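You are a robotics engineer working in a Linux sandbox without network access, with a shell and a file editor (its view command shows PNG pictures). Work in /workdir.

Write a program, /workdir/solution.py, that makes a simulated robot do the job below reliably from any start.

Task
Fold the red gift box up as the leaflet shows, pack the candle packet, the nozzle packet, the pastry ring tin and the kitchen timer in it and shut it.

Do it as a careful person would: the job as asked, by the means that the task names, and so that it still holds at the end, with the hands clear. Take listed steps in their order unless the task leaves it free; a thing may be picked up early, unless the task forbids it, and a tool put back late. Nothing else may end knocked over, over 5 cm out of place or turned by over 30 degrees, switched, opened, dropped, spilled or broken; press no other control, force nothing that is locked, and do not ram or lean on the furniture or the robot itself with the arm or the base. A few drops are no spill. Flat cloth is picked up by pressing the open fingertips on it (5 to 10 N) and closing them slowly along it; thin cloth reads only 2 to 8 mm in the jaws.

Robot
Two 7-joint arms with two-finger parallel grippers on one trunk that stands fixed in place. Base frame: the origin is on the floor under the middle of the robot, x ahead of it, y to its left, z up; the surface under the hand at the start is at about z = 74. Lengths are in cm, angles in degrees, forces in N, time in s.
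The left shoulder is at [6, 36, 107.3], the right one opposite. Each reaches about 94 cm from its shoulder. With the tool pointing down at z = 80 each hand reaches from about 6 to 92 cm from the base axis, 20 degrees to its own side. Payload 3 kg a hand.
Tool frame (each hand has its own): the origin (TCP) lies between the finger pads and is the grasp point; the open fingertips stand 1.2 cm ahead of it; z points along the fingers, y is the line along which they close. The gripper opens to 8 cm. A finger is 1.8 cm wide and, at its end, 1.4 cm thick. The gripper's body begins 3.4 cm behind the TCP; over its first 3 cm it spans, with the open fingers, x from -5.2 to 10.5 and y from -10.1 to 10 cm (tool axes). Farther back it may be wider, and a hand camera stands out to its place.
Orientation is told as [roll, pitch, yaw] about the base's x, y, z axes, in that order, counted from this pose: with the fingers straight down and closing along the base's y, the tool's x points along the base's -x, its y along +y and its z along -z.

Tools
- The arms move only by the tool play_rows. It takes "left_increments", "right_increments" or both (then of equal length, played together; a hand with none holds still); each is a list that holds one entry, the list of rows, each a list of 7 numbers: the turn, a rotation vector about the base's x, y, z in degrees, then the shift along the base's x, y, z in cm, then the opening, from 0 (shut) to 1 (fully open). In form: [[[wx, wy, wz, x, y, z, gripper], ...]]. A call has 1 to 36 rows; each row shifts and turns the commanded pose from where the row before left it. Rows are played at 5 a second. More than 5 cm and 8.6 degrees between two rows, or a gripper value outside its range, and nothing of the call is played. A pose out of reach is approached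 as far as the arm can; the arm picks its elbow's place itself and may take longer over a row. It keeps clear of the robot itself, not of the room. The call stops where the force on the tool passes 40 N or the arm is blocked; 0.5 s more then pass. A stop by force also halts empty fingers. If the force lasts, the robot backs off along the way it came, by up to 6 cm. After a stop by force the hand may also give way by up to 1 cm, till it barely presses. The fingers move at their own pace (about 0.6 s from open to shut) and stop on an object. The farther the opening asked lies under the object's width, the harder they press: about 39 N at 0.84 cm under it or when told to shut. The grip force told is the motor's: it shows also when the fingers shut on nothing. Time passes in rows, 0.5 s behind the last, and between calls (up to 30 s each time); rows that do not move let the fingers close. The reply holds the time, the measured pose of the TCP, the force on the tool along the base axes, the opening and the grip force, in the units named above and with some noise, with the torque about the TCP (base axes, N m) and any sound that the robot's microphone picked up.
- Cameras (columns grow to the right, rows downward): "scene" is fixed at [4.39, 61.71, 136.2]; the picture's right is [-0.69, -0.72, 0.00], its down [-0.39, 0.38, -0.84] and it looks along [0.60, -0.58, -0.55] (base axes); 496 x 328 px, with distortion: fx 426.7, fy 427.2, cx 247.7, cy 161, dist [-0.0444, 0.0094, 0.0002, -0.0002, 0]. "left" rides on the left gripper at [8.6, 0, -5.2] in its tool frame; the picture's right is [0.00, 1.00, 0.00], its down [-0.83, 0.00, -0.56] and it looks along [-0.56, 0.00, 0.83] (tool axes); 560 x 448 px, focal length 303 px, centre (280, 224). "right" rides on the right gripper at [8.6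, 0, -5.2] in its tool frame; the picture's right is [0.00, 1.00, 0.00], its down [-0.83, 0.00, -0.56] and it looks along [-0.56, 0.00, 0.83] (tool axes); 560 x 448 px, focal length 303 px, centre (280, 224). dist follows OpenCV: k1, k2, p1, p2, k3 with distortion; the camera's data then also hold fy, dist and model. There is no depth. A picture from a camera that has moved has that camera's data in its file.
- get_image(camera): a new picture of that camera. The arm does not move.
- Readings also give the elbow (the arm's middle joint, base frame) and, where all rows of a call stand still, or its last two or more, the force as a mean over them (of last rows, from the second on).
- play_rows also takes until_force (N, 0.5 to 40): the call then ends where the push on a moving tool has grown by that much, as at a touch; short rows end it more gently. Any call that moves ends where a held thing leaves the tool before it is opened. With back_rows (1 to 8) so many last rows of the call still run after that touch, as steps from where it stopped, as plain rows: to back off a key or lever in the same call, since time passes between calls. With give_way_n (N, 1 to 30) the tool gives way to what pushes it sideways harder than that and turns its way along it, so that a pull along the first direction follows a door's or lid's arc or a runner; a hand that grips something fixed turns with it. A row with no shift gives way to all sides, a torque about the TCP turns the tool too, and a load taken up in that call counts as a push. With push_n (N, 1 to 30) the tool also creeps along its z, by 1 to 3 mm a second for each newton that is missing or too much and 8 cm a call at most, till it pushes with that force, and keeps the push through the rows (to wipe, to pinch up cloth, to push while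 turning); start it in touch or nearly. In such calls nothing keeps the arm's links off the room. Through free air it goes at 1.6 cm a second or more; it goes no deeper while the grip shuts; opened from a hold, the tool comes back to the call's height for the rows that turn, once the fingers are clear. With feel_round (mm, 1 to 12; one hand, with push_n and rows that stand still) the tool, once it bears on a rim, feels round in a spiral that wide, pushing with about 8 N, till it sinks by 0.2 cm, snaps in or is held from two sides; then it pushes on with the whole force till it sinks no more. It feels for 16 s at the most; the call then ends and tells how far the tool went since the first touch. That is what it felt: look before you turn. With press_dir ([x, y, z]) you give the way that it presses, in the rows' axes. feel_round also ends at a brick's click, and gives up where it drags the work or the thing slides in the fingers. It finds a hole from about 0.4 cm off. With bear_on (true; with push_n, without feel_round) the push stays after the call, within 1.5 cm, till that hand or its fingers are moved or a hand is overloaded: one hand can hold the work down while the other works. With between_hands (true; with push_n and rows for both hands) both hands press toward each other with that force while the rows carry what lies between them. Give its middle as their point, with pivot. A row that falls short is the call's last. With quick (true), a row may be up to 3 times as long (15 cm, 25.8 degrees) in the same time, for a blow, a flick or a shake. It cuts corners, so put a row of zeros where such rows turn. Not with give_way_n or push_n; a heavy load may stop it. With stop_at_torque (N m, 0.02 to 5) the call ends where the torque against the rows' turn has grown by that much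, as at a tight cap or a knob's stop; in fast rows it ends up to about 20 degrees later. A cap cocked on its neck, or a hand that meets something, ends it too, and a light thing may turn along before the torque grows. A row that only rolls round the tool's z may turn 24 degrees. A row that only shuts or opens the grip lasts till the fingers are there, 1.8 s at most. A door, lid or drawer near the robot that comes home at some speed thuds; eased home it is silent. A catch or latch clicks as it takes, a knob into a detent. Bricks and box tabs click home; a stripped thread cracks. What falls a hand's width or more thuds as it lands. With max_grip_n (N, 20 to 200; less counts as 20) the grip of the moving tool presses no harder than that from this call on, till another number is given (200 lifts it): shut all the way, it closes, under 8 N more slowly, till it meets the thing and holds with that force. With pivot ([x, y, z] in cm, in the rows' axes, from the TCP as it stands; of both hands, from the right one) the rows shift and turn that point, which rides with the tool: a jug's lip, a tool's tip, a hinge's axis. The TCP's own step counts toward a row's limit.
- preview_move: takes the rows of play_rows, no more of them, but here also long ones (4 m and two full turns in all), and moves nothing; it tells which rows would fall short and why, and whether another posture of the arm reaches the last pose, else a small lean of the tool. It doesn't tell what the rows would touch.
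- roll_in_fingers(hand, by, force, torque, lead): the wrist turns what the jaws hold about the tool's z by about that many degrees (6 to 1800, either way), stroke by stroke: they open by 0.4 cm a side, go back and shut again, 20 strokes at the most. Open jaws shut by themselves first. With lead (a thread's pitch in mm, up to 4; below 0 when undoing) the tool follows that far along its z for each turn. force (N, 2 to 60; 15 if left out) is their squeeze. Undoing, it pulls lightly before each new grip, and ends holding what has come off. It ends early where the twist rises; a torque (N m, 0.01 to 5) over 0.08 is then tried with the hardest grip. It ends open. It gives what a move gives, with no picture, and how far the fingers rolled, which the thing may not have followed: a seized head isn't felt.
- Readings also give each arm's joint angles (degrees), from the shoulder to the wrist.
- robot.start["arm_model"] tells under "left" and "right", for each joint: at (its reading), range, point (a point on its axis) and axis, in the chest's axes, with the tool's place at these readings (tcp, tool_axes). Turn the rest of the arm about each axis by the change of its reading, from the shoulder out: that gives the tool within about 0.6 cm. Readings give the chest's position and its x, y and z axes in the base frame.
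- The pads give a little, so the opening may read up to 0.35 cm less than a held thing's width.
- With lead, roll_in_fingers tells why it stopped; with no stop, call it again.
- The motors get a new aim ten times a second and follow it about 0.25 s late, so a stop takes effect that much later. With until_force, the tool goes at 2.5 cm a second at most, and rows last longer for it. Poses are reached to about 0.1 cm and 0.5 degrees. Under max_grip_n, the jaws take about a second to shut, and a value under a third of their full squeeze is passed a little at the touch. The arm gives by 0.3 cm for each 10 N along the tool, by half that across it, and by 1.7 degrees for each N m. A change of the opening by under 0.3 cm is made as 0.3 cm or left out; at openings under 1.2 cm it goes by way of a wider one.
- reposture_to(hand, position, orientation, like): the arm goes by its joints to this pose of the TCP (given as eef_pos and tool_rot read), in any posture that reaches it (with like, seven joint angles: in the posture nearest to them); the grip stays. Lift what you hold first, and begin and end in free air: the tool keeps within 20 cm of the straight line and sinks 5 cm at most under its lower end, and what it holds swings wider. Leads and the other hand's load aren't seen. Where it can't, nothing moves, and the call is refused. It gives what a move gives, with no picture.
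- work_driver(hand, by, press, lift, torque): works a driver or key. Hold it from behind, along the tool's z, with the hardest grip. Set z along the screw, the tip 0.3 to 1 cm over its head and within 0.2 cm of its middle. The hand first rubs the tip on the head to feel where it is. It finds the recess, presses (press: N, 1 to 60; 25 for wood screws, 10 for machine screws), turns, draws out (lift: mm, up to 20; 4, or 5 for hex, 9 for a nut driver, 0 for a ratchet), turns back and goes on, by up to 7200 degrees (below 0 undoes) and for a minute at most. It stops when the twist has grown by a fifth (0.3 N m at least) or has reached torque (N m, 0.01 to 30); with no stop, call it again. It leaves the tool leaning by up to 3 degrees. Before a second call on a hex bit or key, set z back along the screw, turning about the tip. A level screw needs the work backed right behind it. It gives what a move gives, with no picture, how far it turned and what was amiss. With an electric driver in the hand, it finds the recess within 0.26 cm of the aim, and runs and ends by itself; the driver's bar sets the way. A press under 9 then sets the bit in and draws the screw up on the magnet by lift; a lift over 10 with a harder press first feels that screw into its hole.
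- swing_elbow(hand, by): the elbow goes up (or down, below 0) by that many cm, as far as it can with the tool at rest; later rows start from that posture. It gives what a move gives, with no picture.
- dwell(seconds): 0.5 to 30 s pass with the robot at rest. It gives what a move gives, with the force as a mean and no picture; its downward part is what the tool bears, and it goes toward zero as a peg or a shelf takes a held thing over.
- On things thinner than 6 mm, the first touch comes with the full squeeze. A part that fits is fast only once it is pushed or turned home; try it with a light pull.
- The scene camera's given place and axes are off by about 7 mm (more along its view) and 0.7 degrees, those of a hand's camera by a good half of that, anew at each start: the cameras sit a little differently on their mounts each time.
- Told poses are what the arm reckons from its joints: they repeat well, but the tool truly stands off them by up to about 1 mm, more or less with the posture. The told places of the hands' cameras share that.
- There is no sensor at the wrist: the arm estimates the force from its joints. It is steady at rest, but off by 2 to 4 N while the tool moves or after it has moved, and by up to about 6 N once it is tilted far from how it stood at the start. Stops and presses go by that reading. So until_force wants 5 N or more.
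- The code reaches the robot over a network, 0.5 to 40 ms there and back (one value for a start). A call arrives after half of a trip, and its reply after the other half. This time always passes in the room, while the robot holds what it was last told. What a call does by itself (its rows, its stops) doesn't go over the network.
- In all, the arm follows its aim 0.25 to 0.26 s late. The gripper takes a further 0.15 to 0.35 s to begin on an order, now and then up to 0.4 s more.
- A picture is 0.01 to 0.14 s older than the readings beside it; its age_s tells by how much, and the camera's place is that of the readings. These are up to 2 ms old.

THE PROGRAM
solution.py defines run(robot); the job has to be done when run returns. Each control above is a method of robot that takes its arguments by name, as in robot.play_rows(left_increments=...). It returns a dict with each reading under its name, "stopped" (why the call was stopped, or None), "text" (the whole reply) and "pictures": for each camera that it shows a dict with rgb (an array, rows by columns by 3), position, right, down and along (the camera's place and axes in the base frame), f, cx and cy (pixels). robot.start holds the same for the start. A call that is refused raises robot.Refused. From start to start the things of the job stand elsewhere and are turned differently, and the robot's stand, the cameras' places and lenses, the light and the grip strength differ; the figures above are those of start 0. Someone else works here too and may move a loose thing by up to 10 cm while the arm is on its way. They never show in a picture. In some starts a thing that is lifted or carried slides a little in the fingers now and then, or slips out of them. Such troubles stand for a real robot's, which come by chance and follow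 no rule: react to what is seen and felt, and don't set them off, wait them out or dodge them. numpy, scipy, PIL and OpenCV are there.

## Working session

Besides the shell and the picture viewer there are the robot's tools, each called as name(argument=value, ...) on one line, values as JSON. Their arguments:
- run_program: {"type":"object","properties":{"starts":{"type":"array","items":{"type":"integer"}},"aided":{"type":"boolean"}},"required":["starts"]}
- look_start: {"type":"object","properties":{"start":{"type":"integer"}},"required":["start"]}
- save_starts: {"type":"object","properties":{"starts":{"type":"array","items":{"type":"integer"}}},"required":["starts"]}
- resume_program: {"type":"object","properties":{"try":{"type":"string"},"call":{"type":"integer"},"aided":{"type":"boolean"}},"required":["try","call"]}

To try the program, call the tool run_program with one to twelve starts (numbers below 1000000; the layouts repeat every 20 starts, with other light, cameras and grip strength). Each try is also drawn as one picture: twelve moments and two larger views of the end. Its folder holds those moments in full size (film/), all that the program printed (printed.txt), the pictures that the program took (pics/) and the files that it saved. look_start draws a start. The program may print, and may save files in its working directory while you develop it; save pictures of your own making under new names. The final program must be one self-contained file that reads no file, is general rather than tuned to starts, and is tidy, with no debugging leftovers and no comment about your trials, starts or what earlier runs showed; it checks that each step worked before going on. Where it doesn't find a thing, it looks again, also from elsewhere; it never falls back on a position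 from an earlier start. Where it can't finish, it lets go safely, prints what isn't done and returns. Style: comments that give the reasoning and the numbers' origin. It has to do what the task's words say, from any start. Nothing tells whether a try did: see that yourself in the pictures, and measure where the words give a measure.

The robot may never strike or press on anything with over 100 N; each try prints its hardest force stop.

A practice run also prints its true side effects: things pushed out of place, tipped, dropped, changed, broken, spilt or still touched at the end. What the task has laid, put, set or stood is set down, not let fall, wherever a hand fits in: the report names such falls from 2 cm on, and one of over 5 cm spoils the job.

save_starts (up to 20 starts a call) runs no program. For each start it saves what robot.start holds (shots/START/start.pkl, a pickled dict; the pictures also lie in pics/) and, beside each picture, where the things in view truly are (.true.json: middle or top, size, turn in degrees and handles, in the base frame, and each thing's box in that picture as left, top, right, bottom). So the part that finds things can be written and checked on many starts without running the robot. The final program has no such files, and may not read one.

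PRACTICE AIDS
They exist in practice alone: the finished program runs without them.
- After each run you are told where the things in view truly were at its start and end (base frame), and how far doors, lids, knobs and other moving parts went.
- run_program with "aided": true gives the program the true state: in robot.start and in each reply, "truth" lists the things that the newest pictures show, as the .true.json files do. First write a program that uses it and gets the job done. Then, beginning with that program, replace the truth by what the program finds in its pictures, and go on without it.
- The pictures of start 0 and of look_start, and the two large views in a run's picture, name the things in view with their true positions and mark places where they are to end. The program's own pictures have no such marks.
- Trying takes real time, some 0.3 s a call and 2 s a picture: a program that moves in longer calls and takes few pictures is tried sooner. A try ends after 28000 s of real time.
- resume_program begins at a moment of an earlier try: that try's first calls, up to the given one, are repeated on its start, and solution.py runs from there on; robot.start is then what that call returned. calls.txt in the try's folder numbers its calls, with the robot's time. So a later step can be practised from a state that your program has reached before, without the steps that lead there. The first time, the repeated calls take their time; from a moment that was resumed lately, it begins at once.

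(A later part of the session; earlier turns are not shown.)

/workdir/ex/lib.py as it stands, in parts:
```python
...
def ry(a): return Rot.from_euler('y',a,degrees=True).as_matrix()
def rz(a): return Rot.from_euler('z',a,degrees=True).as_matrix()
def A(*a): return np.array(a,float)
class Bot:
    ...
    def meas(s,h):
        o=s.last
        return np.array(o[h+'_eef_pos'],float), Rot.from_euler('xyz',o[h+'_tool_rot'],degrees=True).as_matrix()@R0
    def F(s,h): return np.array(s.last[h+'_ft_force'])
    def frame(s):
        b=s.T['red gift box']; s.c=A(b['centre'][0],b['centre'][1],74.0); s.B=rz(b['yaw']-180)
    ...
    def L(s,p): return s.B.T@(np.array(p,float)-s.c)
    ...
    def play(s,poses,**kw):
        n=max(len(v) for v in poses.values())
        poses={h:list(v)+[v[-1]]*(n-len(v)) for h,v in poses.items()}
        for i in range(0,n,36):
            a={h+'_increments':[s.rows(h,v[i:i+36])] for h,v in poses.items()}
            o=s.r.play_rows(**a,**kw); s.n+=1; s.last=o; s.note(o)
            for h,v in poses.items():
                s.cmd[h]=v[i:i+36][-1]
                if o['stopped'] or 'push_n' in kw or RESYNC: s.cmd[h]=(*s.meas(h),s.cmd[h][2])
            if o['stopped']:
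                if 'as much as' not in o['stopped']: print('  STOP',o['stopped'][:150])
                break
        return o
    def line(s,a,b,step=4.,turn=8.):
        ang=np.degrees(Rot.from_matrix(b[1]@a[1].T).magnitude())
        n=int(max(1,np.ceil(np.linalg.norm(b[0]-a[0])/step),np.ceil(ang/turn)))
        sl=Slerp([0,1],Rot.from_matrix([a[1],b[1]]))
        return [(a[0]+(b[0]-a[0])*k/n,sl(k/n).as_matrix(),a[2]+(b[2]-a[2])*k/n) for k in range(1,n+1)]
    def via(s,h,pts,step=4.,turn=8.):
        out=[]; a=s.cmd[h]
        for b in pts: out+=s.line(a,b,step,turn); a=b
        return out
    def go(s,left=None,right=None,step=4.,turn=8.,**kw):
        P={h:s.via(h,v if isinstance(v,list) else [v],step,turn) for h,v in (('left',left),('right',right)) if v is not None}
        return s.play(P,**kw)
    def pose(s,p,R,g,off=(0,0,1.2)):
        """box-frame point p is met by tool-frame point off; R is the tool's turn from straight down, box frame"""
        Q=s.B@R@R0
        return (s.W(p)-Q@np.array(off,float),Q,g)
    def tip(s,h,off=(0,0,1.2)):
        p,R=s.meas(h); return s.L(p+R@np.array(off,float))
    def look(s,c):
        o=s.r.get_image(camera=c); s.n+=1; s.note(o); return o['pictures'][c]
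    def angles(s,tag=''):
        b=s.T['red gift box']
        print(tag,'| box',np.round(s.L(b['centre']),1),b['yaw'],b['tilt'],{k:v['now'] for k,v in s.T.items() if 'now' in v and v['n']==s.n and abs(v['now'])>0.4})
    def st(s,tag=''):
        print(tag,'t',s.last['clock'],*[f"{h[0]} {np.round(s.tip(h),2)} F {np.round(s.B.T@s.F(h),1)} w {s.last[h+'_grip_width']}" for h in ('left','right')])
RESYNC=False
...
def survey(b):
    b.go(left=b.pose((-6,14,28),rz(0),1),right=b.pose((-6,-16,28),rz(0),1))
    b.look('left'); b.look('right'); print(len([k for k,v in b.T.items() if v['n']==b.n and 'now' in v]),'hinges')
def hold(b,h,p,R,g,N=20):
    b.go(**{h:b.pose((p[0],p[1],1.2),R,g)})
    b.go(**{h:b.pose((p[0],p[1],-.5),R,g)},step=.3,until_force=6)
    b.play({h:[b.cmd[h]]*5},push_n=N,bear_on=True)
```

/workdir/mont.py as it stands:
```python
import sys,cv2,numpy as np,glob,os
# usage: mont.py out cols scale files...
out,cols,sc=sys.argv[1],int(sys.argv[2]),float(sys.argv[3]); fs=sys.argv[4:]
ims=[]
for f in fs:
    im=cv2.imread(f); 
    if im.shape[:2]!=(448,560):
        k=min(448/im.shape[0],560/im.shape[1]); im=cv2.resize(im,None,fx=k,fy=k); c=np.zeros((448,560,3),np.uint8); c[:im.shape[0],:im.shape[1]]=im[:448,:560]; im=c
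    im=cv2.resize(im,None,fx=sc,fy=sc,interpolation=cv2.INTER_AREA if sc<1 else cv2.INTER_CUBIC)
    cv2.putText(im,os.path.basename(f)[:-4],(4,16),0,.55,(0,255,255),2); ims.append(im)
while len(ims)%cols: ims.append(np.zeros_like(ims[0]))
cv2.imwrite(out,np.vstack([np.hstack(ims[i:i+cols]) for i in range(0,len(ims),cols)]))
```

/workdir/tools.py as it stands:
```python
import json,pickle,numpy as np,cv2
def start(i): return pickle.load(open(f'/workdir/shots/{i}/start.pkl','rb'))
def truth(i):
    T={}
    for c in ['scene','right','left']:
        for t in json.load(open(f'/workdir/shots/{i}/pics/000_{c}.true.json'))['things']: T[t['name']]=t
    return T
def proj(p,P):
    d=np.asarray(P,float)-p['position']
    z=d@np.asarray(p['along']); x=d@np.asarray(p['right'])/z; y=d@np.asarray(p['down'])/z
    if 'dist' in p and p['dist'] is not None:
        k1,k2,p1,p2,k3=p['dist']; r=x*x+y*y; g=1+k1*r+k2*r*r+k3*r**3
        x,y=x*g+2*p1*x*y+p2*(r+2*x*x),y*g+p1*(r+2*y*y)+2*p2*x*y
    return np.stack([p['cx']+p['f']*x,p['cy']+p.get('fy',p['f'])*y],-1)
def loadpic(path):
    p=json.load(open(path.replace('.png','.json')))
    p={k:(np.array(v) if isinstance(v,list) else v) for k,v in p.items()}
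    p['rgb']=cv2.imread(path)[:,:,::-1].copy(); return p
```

run_program(starts=[9], aided=true)

```text
start 9: the program ran to its end; ended at 79 s after 47 calls; force stops 1, the hardest at 40 N; side effects: gift is still touched; picture: runs/007_start9/film.png
truly, at the start (base frame, cm): red gift box middle [51.3, -20.3, 74.1], turned 175.0 degrees; candle packet middle [52.9, 28.6, 75.4], turned -85.0 degrees; red gift box inside top [51.3, -20.5, 74.3], turned 175.0 degrees; nozzle packet middle [46.8, 14.3, 75.4], turned -80.0 degrees; pastry ring tin middle [45.2, 27.7, 75.4], turned -173.0 degrees; kitchen timer middle [54.5, 15.2, 75.4], turned -173.0 degrees; white goods tray middle [50.0, 21.2, 74.6], turned -173.0 degrees; red gift box right side middle [41.2, -19.4, 74.1], turned to -0.0 degrees (shut 90.0, open 0.0); red gift box back wall middle [50.4, -30.9, 74.1], turned to -0.0 degrees (shut 90.0, open 0.0); red gift box left side middle [61.4, -21.2, 74.1], turned to -0.0 degrees (shut 90.0, open 0.0); red gift box front wall middle [52.2, -9.7, 74.1], turned to -0.0 degrees (shut 90.0, open 0.0); red gift box right back ear middle [40.3, -30.0, 74.1], turned to 0.0 degrees (shut 90.0, open 0.0); red gift box wall top middle [52.5, -6.9, 74.1], turned to -0.0 degrees (shut 90.0, open 0.0); red gift box right front ear middle [42.2, -8.7, 74.1], turned to -0.0 degrees (shut 90.0, open 0.0); red gift box left back ear middle [60.5, -31.7, 74.1], turned to 0.0 degrees (shut 90.0, open 0.0); red gift box left front ear middle [62.3, -10.5, 74.1], turned to -0.0 degrees (shut 90.0, open 0.0)
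truly, at the end (base frame, cm): red gift box middle [52.4, -20.3, 74.2], turned 179.0 degrees; candle packet middle [52.9, 28.6, 75.4], turned -85.0 degrees; red gift box inside top [52.4, -20.4, 74.3], turned 179.0 degrees; nozzle packet middle [46.8, 14.3, 75.4], turned -80.0 degrees; pastry ring tin middle [45.2, 27.7, 75.4], turned -173.0 degrees; kitchen timer middle [54.5, 15.2, 75.4], turned -173.0 degrees; red gift box front wall middle [52.5, -9.6, 74.2], turned to 0.2 degrees (shut 90.0, open 0.0); red gift box right back ear middle [42.2, -30.7, 74.8], turned to 0.0 degrees (shut 90.0, open 0.0); red gift box back wall middle [52.2, -30.9, 74.1], turned to -0.0 degrees (shut 90.0, open 0.0); red gift box right side middle [42.3, -20.1, 74.8], turned to 15.0 degrees (shut 90.0, open 0.0); red gift box wall top middle [52.6, -6.9, 74.2], turned to -0.0 degrees (shut 90.0, open 0.0); red gift box right front ear middle [42.5, -9.4, 74.8], turned to -0.0 degrees (shut 90.0, open 0.0); red gift box inner wall middle [52.6, -4.1, 74.2], turned to -0.0 degrees (shut 90.0, open 0.0); red gift box left side middle [62.5, -20.4, 74.2], turned to 0.2 degrees (shut 90.0, open 0.0); red gift box left front ear middle [62.6, -9.7, 74.2], turned to 0.3 degrees (shut 90.0, open 0.0); red gift box right lid wing middle [42.9, -41.2, 74.2], turned to 0.0 degrees (shut 90.0, open 0.0)
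truly, parts that move: red gift box right side turns from 90 (shut) to 0 (open) degrees: -0 at the start, -0 to 37.8 on the way, 15 at the end; red gift box back wall turns from 90 (shut) to 0 (open) degrees: -0 at the start, -0 to 0.1 on the way, -0 at the end; red gift box left side turns from 90 (shut) to 0 (open) degrees: -0 at the start, -0 to 0.2 on the way, 0.2 at the end; red gift box front wall turns from 90 (shut) to 0 (open) degrees: -0 at the start, -0 to 0.3 on the way, 0.2 at the end; red gift box right back ear turns from 90 (shut) to 0 (open) degrees: 0 at the start, 0 to 0 on the way, 0 at the end; red gift box wall top turns from 90 (shut) to 0 (open) degrees: -0 at the start, -0 to -0 on the way, -0 at the end; red gift box right front ear turns from 90 (shut) to 0 (open) degrees: -0 at the start, -0 to -0 on the way, -0 at the end; red gift box left back ear turns from 90 (shut) to 0 (open) degrees: 0 at the start, 0 to 0 on the way, 0 at the end
10 hinges
held t 9.4 l [-0.86  4.65  0.28] F [-7.   5.9 25.5] w 7.99 r [-10.15  -6.28  10.88] F [-0.1 -0.  -0.4] w 7.99
 | box [0.  0.  0.1] 175.0 0 {}
down [-13.67  -6.21  -1.05]
edge [-12.26  -6.24  -0.97]
 t 15.4 l [-0.84  4.58  0.28] F [-5.8  5.8 24.8] w 7.99 r [-8.35 -6.25 -0.13] F [-0.7 -0.6  0.6] w 7.99
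 | box [ 0.1 -0.1  0.1] 175.0 0 {}
3 [-12.25  -6.24  -0.68] [ 0.43 -0.36  0.7 ] [-0.04  0.01  0.03] 1.9
6 [-12.27  -6.28  -0.5 ] [-1.07 -0.39 -1.  ] [ 0.07 -0.04  0.02] 2.7
9 [-12.26  -6.28  -0.28] [-1.36 -0.52 -0.4 ] [ 0.06 -0.18  0.02] 3.8
12 [-12.24  -6.28  -0.09] [-2.61 -1.13 -1.2 ] [ 0.02 -0.14 -0.04] 5.9
16 [-12.12  -6.3    0.24] [-4.75 -1.92 -3.5 ] [-0.04 -0.12  0.07] 9.5
20 [-12.09  -6.3    0.54] [-5.05 -1.95 -4.5 ] [-0.07 -0.2   0.02] 12.8
25 [-11.95  -6.33   0.83] [-4.33 -2.19 -4.8 ] [-0.05 -0.12  0.08] 16.4
30 [-11.8   -6.37   1.27] [-6.23 -4.46 -4.3 ] [-0.16 -0.22  0.15] 21.7
40 [-11.37  -6.4    1.89] [-6.49 -2.68 -1.6 ] [-0.04  0.07  0.13] 29.6
50 [-10.98  -6.4    2.47] [-10.02  -3.69   0.4 ] [-0.09  0.05  0.11] 37.8
 | box [ 0.3 -0.2  0.1] 176.0 0 {'right side': 37.8}
  STOP stopped in row 2 (left hand): the force on the tool passed its limit at 40 N (the readings are from after the stop); the commanded pose is now the mea
60 held [-1.17  0.7  -1.  ] 15.0
60 free [ 0.16 -0.69 -0.2 ] 15.0
75 held [-0.88  0.93 -0.5 ] 15.0
75 free [-0.67 -1.46 -0.3 ] 15.0
90 held [-1.2  -1.21  0.7 ] 15.0
90 free [ 0.33 -0.37  0.4 ] 15.0
105 held [-0.49 -0.14  1.1 ] 15.0
105 free [-0.03  0.4  -1.1 ] 15.0
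120 held [-0.37 -0.33 -0.4 ] 15.0
120 free [-1.7   1.06  0.4 ] 15.0
135 held [0.21 1.02 0.4 ] 15.0
135 free [-0.42  0.26  0.2 ] 15.0
150 held [-0.7   1.14  0.  ] 15.0
150 free [-0.63 -0.86  0.6 ] 15.0
5 s | box [1.1 0.1 0.2] 179.0 0 {'right side': 15.0}
5 s | box [1.1 0.1 0.2] 179.0 0 {'right side': 15.0}
5 s | box [1.1 0.1 0.2] 179.0 0 {'right side': 15.0}
```

```bash
cd /workdir; python3 - <<'E'
s=open('ex/lib.py').read()
s=s.replace("""                if o['stopped'] or 'push_n' in kw or RESYNC: s.cmd[h]=(*s.meas(h),s.cmd[h][2])
""","""                err=np.linalg.norm(s.meas(h)[0]-s.cmd[h][0])
                extra=[l for l in o['text'].split('\\n') if not l.startswith(('left_','right_','clock','chest','left joints','right joints')) and 'as much as' not in l]
                if extra: print('  NOTE',h,round(err,2),' | '.join(extra)[:260])
                if o['stopped'] or 'push_n' in kw or err>1: s.cmd[h]=(*s.meas(h),s.cmd[h][2])
""")
s=s.replace("""                if 'as much as' not in o['stopped']: print('  STOP',o['stopped'][:150])
""","")
open('ex/lib.py','w').write(s)
E
cat > ex/e4.py <<'E'
def trial(b,name,RR,g,off,dl,da=3,top=21,press=0.0,v=-6,extra=0.1):
    u0=b.L(b.T['right side']['pivot'])[0]
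    b.go(right=[b.pose((u0-5.9,v,3),RR,g,off),b.pose((u0-5.6,v,.8),RR,g,off)],step=2)
    b.go(right=b.pose((u0-5.6,v,-.5),RR,g,off),step=.2,until_force=5)
    z=b.tip('right',off)[2]-press
    P=b.via('right',[b.pose((u0-5.6,v,z),RR,g,off),b.pose((u0-4.9+dl,v,z),RR,g,off)],step=.2)
    b.play({'right':P}); f=b.B.T@b.F('right'); t=b.tip('right',off)
    P=[b.pose((u0-(4.9-dl-extra*a/top)*np.cos(np.radians(a)),v,z+(4.9-dl-extra*a/top)*np.sin(np.radians(a))),RR,g,off) for a in np.arange(da,top+1,da)]
    b.play({'right':P}); print(name,'z',round(z,2),'edge',t-A(u0,0,0),f,'end',b.tip('right',off)-A(u0,0,0),b.B.T@b.F('right')); b.angles('   held')
    b.go(right=b.pose((u0-6.5,v,z+2.0),RR,g,off),step=1); b.angles('   free')
def run(robot):
    b=Bot(robot); b.frame(); survey(b)
    RL=rz(-90)
    b.go(left=b.pose((0,5.5,10),RL,1),right=b.pose((-14,-7,10),rz(90),0))
    hold(b,'left',(0,5.5),RL,1,22); b.st('held'); b.angles()
    trial(b,'back',rz(90),0,(0,-1.4,1.2),.3)
    trial(b,'pad 2.3',ry(-2.3)@rz(90),1,(0,4,1.2),.3,press=.05)
    trial(b,'corner 45',rz(45),0,(-.9,-1.4,1.2),.3)
    trial(b,'xside 0',rz(0),0,(-.9,0,1.2),.3)
    trial(b,'xside over 4',ry(4),0,(-.9,0,1.2),.3)
E
cat ex/lib.py ex/e4.py > solution.py
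```

```text
(no output)
```

run_program(starts=[16], aided=true)

```text
start 16: the program ran to its end; ended at 51 s after 32 calls; force stops 0; side effects: gift is still touched; picture: runs/008_start16/film.png
truly, at the start (base frame, cm): red gift box middle [61.2, -16.7, 74.1], turned -179.0 degrees; candle packet middle [72.6, 13.1, 75.4], turned -178.0 degrees; red gift box inside top [61.2, -16.9, 74.3], turned -179.0 degrees; nozzle packet middle [58.6, 20.0, 75.4], turned -173.0 degrees; pastry ring tin middle [72.1, 20.9, 75.4], turned 94.0 degrees; kitchen timer middle [59.1, 12.2, 75.4], turned 94.0 degrees; red gift box back wall middle [61.3, -27.3, 74.1], turned to -0.0 degrees (shut 90.0, open 0.0); red gift box left back ear middle [71.4, -27.1, 74.1], turned to 0.0 degrees (shut 90.0, open 0.0); red gift box right back ear middle [51.3, -27.4, 74.1], turned to 0.0 degrees (shut 90.0, open 0.0); red gift box left side middle [71.3, -16.5, 74.1], turned to -0.0 degrees (shut 90.0, open 0.0); red gift box right side middle [51.1, -16.9, 74.1], turned to -0.0 degrees (shut 90.0, open 0.0); red gift box lid middle [61.5, -37.4, 74.1], turned to 0.0 degrees (shut 90.0, open 0.0); red gift box left lid wing middle [70.6, -37.6, 74.1], turned to 0.0 degrees (shut 90.0, open 0.0); red gift box right lid wing middle [52.4, -37.9, 74.1], turned to 0.0 degrees (shut 90.0, open 0.0); red gift box front wall middle [61.0, -6.1, 74.1], turned to -0.0 degrees (shut 90.0, open 0.0); red gift box leaflet middle [90.4, -26.7, 87.3], turned -86.0 degrees
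truly, at the end (base frame, cm): red gift box middle [61.6, -16.8, 74.1], turned -178.0 degrees; candle packet middle [72.6, 13.1, 75.4], turned -178.0 degrees; red gift box inside top [61.6, -17.0, 74.3], turned -178.0 degrees; nozzle packet middle [58.6, 20.0, 75.4], turned -173.0 degrees; pastry ring tin middle [72.1, 20.9, 75.4], turned 94.0 degrees; kitchen timer middle [59.1, 12.2, 75.4], turned 94.0 degrees; red gift box front wall middle [61.2, -6.2, 74.2], turned to 0.0 degrees (shut 90.0, open 0.0); red gift box right back ear middle [51.9, -27.8, 74.2], turned to 0.0 degrees (shut 90.0, open 0.0); red gift box right side middle [51.5, -17.2, 74.2], turned to 1.5 degrees (shut 90.0, open 0.0); red gift box wall top middle [61.1, -3.4, 74.2], turned to -0.0 degrees (shut 90.0, open 0.0); red gift box inner wall middle [61.0, -0.7, 74.2], turned to -0.0 degrees (shut 90.0, open 0.0); red gift box left front ear middle [71.3, -5.8, 74.2], turned to 0.0 degrees (shut 90.0, open 0.0); red gift box right front ear middle [51.1, -6.4, 74.2], turned to 0.0 degrees (shut 90.0, open 0.0); red gift box left side middle [71.7, -16.5, 74.2], turned to 0.0 degrees (shut 90.0, open 0.0); red gift box back wall middle [61.9, -27.5, 74.1], turned to 0.0 degrees (shut 90.0, open 0.0); red gift box right lid wing middle [53.2, -38.2, 74.2], turned to 0.0 degrees (shut 90.0, open 0.0)
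truly, parts that move: red gift box back wall turns from 90 (shut) to 0 (open) degrees: -0 at the start, -0 to -0 on the way, 0 at the end; red gift box left back ear turns from 90 (shut) to 0 (open) degrees: 0 at the start, 0 to 0 on the way, 0 at the end; red gift box right back ear turns from 90 (shut) to 0 (open) degrees: 0 at the start, 0 to 0 on the way, 0 at the end; red gift box left side turns from 90 (shut) to 0 (open) degrees: -0 at the start, -0 to -0 on the way, 0 at the end; red gift box right side turns from 90 (shut) to 0 (open) degrees: -0 at the start, -0 to 15.5 on the way, 1.5 at the end; red gift box lid turns from 90 (shut) to 0 (open) degrees: 0 at the start, 0 to 0 on the way, 0 at the end; red gift box left lid wing turns from 90 (shut) to 0 (open) degrees: 0 at the start, 0 to 0 on the way, 0 at the end; red gift box right lid wing turns from 90 (shut) to 0 (open) degrees: 0 at the start, 0 to 0 on the way, 0 at the end
10 hinges
held t 9.3 l [0.06 5.39 0.35] F [-4.4  5.5 21.4] w 8.0 r [-14.04  -7.01   9.98] F [ 0.6  0.3 -0.8] w 0.0
 | box [0.  0.  0.1] -179.0 0 {}
back z 0.04 edge [-4.74 -6.02  0.06] [-3.39  0.76  0.6 ] end [-4.19 -6.    1.7 ] [ 1.79 -0.33 -2.4 ]
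   held | box [ 0.2 -0.1  0.1] -178.0 0 {}
   free | box [ 0.2 -0.1  0.1] -178.0 0 {}
pad 2.3 z 0.08 edge [-4.81 -6.02  0.09] [-7.11 -0.28  2.6 ] end [-4.15 -6.08  1.61] [ 0.19 -0.6  -0.7 ]
   held | box [ 0.4 -0.1  0.1] -178.0 0 {}
   free | box [ 0.4 -0.1  0.1] -178.0 0 {}
corner 45 z 0.06 edge [-4.68 -6.02  0.04] [-3.61 -0.54  0.3 ] end [-4.4  -6.06  1.4 ] [-5.3  -0.21 -4.  ]
   held | box [ 0.4 -0.1  0.2] -178.0 0 {'right side': 15.5}
   free | box [ 0.4 -0.1  0.1] -178.0 0 {}
xside 0 z 0.05 edge [-4.72 -5.99  0.04] [-5.6 -0.   0.7] end [-4.14 -6.02  1.65] [-0.02 -1.   -1.3 ]
   held | box [ 0.4 -0.1  0.1] -178.0 0 {'right side': 2.0}
   free | box [ 0.4 -0.1  0.1] -178.0 0 {'right side': 2.0}
xside over 4 z 0.05 edge [-4.74 -6.03  0.05] [-6.92 -0.88 -0.9 ] end [-4.13 -5.99  1.7 ] [ 0.72  0.89 -1.5 ]
   held | box [ 0.4 -0.1  0.1] -178.0 0 {'right side': 1.5}
   free | box [ 0.4 -0.1  0.1] -178.0 0 {'right side': 1.5}
```

```bash
cd /workdir; cat > ex/e6.py <<'E'
def trial(b,name,RR,g,off,dl,v=-6,lift=0.0):
    u0=b.L(b.T['right side']['pivot'])[0]
    b.go(right=[b.pose((u0-5.9,v,3),RR,g,off),b.pose((u0-5.6,v,.8),RR,g,off)],step=2)
    b.go(right=b.pose((u0-5.6,v,-.5),RR,g,off),step=.2,until_force=5)
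    z=b.tip('right',off)[2]+lift
    P=b.via('right',[b.pose((u0-5.6,v,z),RR,g,off),b.pose((u0-4.9+dl,v,z),RR,g,off)],step=.2)
    b.play({'right':P}); print(name,'z',round(z,2))
    def rep(a):
        t=b.tip('right',off); th=b.T['right side']['now']
        print('  ',a,'tip',np.round([t[0]-u0,t[2]],2),'F',np.round((b.B.T@b.F('right'))[[0,2]],1),'th',th,'band',round(.3+4.9*np.sin(np.radians(th))-t[2],2))
    rep(0)
    for a in (3,6,9,13,17,21):
        b.play({'right':[b.pose((u0-(4.9-dl)*np.cos(np.radians(x)),v,z+(4.9-dl)*np.sin(np.radians(x))),RR,g,off) for x in (a-1.5,a)]}); rep(a)
        if a>5 and b.T['right side']['now']<2.5: break
    b.go(right=b.pose((u0-6.5,v,z+1.5),RR,g,off),step=1)
def run(robot):
    b=Bot(robot); b.frame(); survey(b)
    RL=rz(-90)
    b.go(left=b.pose((0,5.5,10),RL,1),right=b.pose((-14,-7,10),rz(90),0))
    hold(b,'left',(0,5.5),RL,1,28); b.st('held'); b.angles()
    trial(b,'back',rz(90),0,(0,-1.4,1.2),.6)
    trial(b,'pad 2.3',ry(-2.3)@rz(90),1,(0,4,1.2),.6)
    trial(b,'corner 70',rz(70),0,(-.9,-1.4,1.2),.6)
    trial(b,'corner 45',rz(45),0,(-.9,-1.4,1.2),.6)
    trial(b,'corner 20',rz(20),0,(-.9,-1.4,1.2),.6)
    trial(b,'xside 0',rz(0),0,(-.9,0,1.2),.6)
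    b.angles()
E
cat ex/lib.py ex/e6.py > solution.py
```

```text
(no output)
```

run_program(starts=[16], aided=true)

```text
start 16: the program ran to its end; ended at 68 s after 51 calls; force stops 1, the hardest at 40 N; side effects: gift is still touched; picture: runs/009_start16/film.png
truly, at the start (base frame, cm): red gift box middle [61.2, -16.7, 74.1], turned -179.0 degrees; candle packet middle [72.6, 13.1, 75.4], turned -178.0 degrees; red gift box inside top [61.2, -16.9, 74.3], turned -179.0 degrees; nozzle packet middle [58.6, 20.0, 75.4], turned -173.0 degrees; pastry ring tin middle [72.1, 20.9, 75.4], turned 94.0 degrees; kitchen timer middle [59.1, 12.2, 75.4], turned 94.0 degrees; red gift box back wall middle [61.3, -27.3, 74.1], turned to -0.0 degrees (shut 90.0, open 0.0); red gift box left back ear middle [71.4, -27.1, 74.1], turned to 0.0 degrees (shut 90.0, open 0.0); red gift box right back ear middle [51.3, -27.4, 74.1], turned to 0.0 degrees (shut 90.0, open 0.0); red gift box left side middle [71.3, -16.5, 74.1], turned to -0.0 degrees (shut 90.0, open 0.0); red gift box right side middle [51.1, -16.9, 74.1], turned to -0.0 degrees (shut 90.0, open 0.0); red gift box lid middle [61.5, -37.4, 74.1], turned to 0.0 degrees (shut 90.0, open 0.0); red gift box left lid wing middle [70.6, -37.6, 74.1], turned to 0.0 degrees (shut 90.0, open 0.0); red gift box right lid wing middle [52.4, -37.9, 74.1], turned to 0.0 degrees (shut 90.0, open 0.0); red gift box front wall middle [61.0, -6.1, 74.1], turned to -0.0 degrees (shut 90.0, open 0.0); red gift box leaflet middle [90.4, -26.7, 87.3], turned -86.0 degrees
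truly, at the end (base frame, cm): red gift box middle [63.4, -16.8, 74.2], turned -177.0 degrees; candle packet middle [72.6, 13.1, 75.4], turned -178.0 degrees; red gift box inside top [63.4, -16.9, 74.3], turned -177.0 degrees; nozzle packet middle [58.6, 20.0, 75.4], turned -173.0 degrees; pastry ring tin middle [72.1, 20.9, 75.4], turned 94.0 degrees; kitchen timer middle [59.1, 12.2, 75.4], turned 94.0 degrees; red gift box front wall middle [62.8, -6.1, 74.2], turned to 0.0 degrees (shut 90.0, open 0.0); red gift box right back ear middle [53.9, -27.9, 74.2], turned to 0.0 degrees (shut 90.0, open 0.0); red gift box right side middle [53.3, -17.3, 74.2], turned to 0.0 degrees (shut 90.0, open 0.0); red gift box wall top middle [62.6, -3.4, 74.2], turned to -0.0 degrees (shut 90.0, open 0.0); red gift box right front ear middle [52.7, -6.6, 74.2], turned to 0.0 degrees (shut 90.0, open 0.0); red gift box inner wall middle [62.5, -0.6, 74.2], turned to -0.0 degrees (shut 90.0, open 0.0); red gift box left front ear middle [72.9, -5.4, 74.2], turned to 0.0 degrees (shut 90.0, open 0.0); red gift box left side middle [73.5, -16.2, 74.2], turned to 0.0 degrees (shut 90.0, open 0.0); red gift box back wall middle [64.0, -27.4, 74.1], turned to -0.0 degrees (shut 90.0, open 0.0); red gift box right lid wing middle [55.5, -38.3, 74.2], turned to 0.0 degrees (shut 90.0, open 0.0)
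truly, parts that move: red gift box back wall turns from 90 (shut) to 0 (open) degrees: -0 at the start, -0 to -0 on the way, -0 at the end; red gift box left back ear turns from 90 (shut) to 0 (open) degrees: 0 at the start, 0 to 0 on the way, 0 at the end; red gift box right back ear turns from 90 (shut) to 0 (open) degrees: 0 at the start, 0 to 0 on the way, 0 at the end; red gift box left side turns from 90 (shut) to 0 (open) degrees: -0 at the start, -0 to -0 on the way, 0 at the end; red gift box right side turns from 90 (shut) to 0 (open) degrees: -0 at the start, -0 to 14.6 on the way, 0 at the end; red gift box lid turns from 90 (shut) to 0 (open) degrees: 0 at the start, 0 to 0 on the way, 0 at the end; red gift box left lid wing turns from 90 (shut) to 0 (open) degrees: 0 at the start, 0 to 0 on the way, 0 at the end; red gift box right lid wing turns from 90 (shut) to 0 (open) degrees: 0 at the start, 0 to 0 on the way, 0 at the end
0.86] F [-7.4 -1.8] th 9.2 band 0.22
   17 tip [-4.49  1.12] F [-8.5 -1.7] th 12.3 band 0.22
  NOTE right 0.58 stops so far: 1, the hardest at 40 N | stopped in row 2 (left hand): the force on the tool passed its limit at 40 N (the readings are from after the stop); the commanded pose is now the measured one
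   21 tip [-4.35  1.22] F [ 0.5 -0.2] th 0.0 band -0.92
  NOTE right 0.04 stops so far: 1, the hardest at 40 N
  NOTE right 0.04 stops so far: 1, the hardest at 40 N
  NOTE right 0.57 stops so far: 1, the hardest at 40 N
  NOTE right 0.02 stops so far: 1, the hardest at 40 N
corner 70 z 0.07
   0 tip [-4.28  0.08] F [-1.3 -1. ] th -0.0 band 0.22
  NOTE right 0.1 stops so far: 1, the hardest at 40 N
   3 tip [-4.29  0.2 ] F [-0.3 -0.9] th 0.0 band 0.1
  NOTE right 0.09 stops so far: 1, the hardest at 40 N
   6 tip [-4.24  0.44] F [-0.1 -0.8] th 0.0 band -0.14
  NOTE right 0.12 stops so far: 1, the hardest at 40 N
  NOTE right 0.07 stops so far: 1, the hardest at 40 N
  NOTE right 0.55 stops so far: 1, the hardest at 40 N
  NOTE right 0.1 stops so far: 1, the hardest at 40 N
corner 45 z 0.04
   0 tip [-4.28  0.05] F [-0.2 -2.7] th -0.0 band 0.25
  NOTE right 0.07 stops so far: 1, the hardest at 40 N
   3 tip [-4.3   0.27] F [ 0.6 -2. ] th -0.0 band 0.03
  NOTE right 0.07 stops so far: 1, the hardest at 40 N
   6 tip [-4.29  0.48] F [ 0.3 -1.9] th -0.0 band -0.18
  NOTE right 0.03 stops so far: 1, the hardest at 40 N
  NOTE right 0.04 stops so far: 1, the hardest at 40 N
  NOTE right 0.54 stops so far: 1, the hardest at 40 N
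  NOTE right 0.04 stops so far: 1, the hardest at 40 N
corner 20 z 0.04
   0 tip [-4.32  0.05] F [-0.5 -0.6] th -0.0 band 0.25
  NOTE right 0.09 stops so far: 1, the hardest at 40 N
   3 tip [-4.22  0.3 ] F [-0.3 -0.5] th 0.0 band -0.0
  NOTE right 0.08 stops so far: 1, the hardest at 40 N
   6 tip [-4.24  0.45] F [-0.4 -1.4] th 0.0 band -0.15
  NOTE right 0.06 stops so far: 1, the hardest at 40 N
  NOTE right 0.04 stops so far: 1, the hardest at 40 N
  NOTE right 0.53 stops so far: 1, the hardest at 40 N
  NOTE right 0.08 stops so far: 1, the hardest at 40 N
xside 0 z 0.03
   0 tip [-4.35  0.05] F [-2.7 -0.5] th -0.0 band 0.25
  NOTE right 0.12 stops so far: 1, the hardest at 40 N
   3 tip [-4.28  0.18] F [-3.3 -2.5] th -0.0 band 0.12
  NOTE right 0.15 stops so far: 1, the hardest at 40 N
   6 tip [-4.29  0.39] F [-1.8 -3.9] th -0.0 band -0.09
  NOTE right 0.09 stops so far: 1, the hardest at 40 N
 | box [ 2.2 -0.1  0.2] -177.0 0 {}
```

```bash
cd /workdir; head -24 runs/009_start16/printed.txt | cut -c1-200; sed -i "s/'left joints','right joints'))/'left joints','right joints','stops so far'))/" ex/lib.py
```

```text
10 hinges
held t 9.4 l [0.12 5.34 0.34] F [-7.2  8.4 28.8] w 8.0 r [-14.04  -6.96  10.03] F [ 0.7  0.4 -1.1] w 0.0
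 | box [ 0.1 -0.1  0.1] -179.0 0 {}
back z 0.05
   0 tip [-4.51  0.05] F [-7.8  1.7] th 0.0 band 0.25
   3 tip [-4.51  0.13] F [-6.3 -2.4] th 1.0 band 0.26
   6 tip [-4.48  0.34] F [-5.9 -3.8] th 3.7 band 0.28
   9 tip [-4.48  0.49] F [-5.7 -3.6] th 5.2 band 0.25
   13 tip [-4.42  0.72] F [-4.8 -4.5] th 8.1 band 0.27
   17 tip [-4.39  1.02] F [-4.5 -4.4] th 11.3 band 0.24
   21 tip [-4.27  1.31] F [-5.3 -5.2] th 14.6 band 0.23
pad 2.3 z 0.11
   0 tip [-4.62  0.08] F [-10.8   4.1] th -0.0 band 0.22
   3 tip [-4.61  0.14] F [-8.7  0.1] th 0.6 band 0.21
   6 tip [-4.59  0.39] F [-8.1 -1.3] th 3.5 band 0.21
   9 tip [-4.6   0.61] F [-8.5 -0.9] th 6.1 band 0.21
   13 tip [-4.54  0.86] F [-7.4 -1.8] th 9.2 band 0.22
   17 tip [-4.49  1.12] F [-8.5 -1.7] th 12.3 band 0.22
  NOTE right 0.58 stops so far: 1, the hardest at 40 N | stopped in row 2 (left hand): the force on the tool passed its limit at 40 N (the readings are from after the stop); the commanded pose is now 
   21 tip [-4.35  1.22] F [ 0.5 -0.2] th 0.0 band -0.92
  NOTE right 0.04 stops so far: 1, the hardest at 40 N
  NOTE right 0.04 stops so far: 1, the hardest at 40 N
  NOTE right 0.57 stops so far: 1, the hardest at 40 N
  NOTE right 0.02 stops so far: 1, the hardest at 40 N
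```

```bash
cd /workdir
python3 - <<'E'
import sys; sys.path.insert(0,'/workdir')
from tools import *
ims=[]
for i in range(20):
    s=3.2
    yy,xx=np.meshgrid(np.arange(50,-80,-1/s),np.arange(115,15,-1/s))
    P=np.stack([xx,yy,np.full_like(xx,74.)],-1)
    out=np.zeros(P.shape,np.uint8); S=start(i)
    for c in ['scene','left','right']:
        p=S['pictures'][c]; m=proj(p,P).astype(np.float32); h,w=p['rgb'].shape[:2]
        ok=(m[...,0]>1)&(m[...,0]<w-1)&(m[...,1]>1)&(m[...,1]<(h-1 if c=='scene' else 295))&((P-p['position'])@p['along']>5)
        im=cv2.remap(p['rgb'][:,:,::-1].copy(),m[...,0]-.5,m[...,1]-.5,cv2.INTER_LINEAR)
        out[ok]=im[ok]
    for x in range(20,115,10): cv2.line(out,(0,int((115-x)*s)),(6,int((115-x)*s)),(0,255,255)); cv2.putText(out,str(x),(8,int((115-x)*s)+4),0,.33,(0,255,255))
    cv2.line(out,(int(50*s),300),(int(50*s),320),(0,255,255))
    cv2.putText(out,str(i),(370,25),0,.8,(0,255,255),2); ims.append(out)
cv2.imwrite('v/a.png',np.vstack([np.hstack(ims[r*5:r*5+5]) for r in range(4)]))
E
```

```text
(no output)
```

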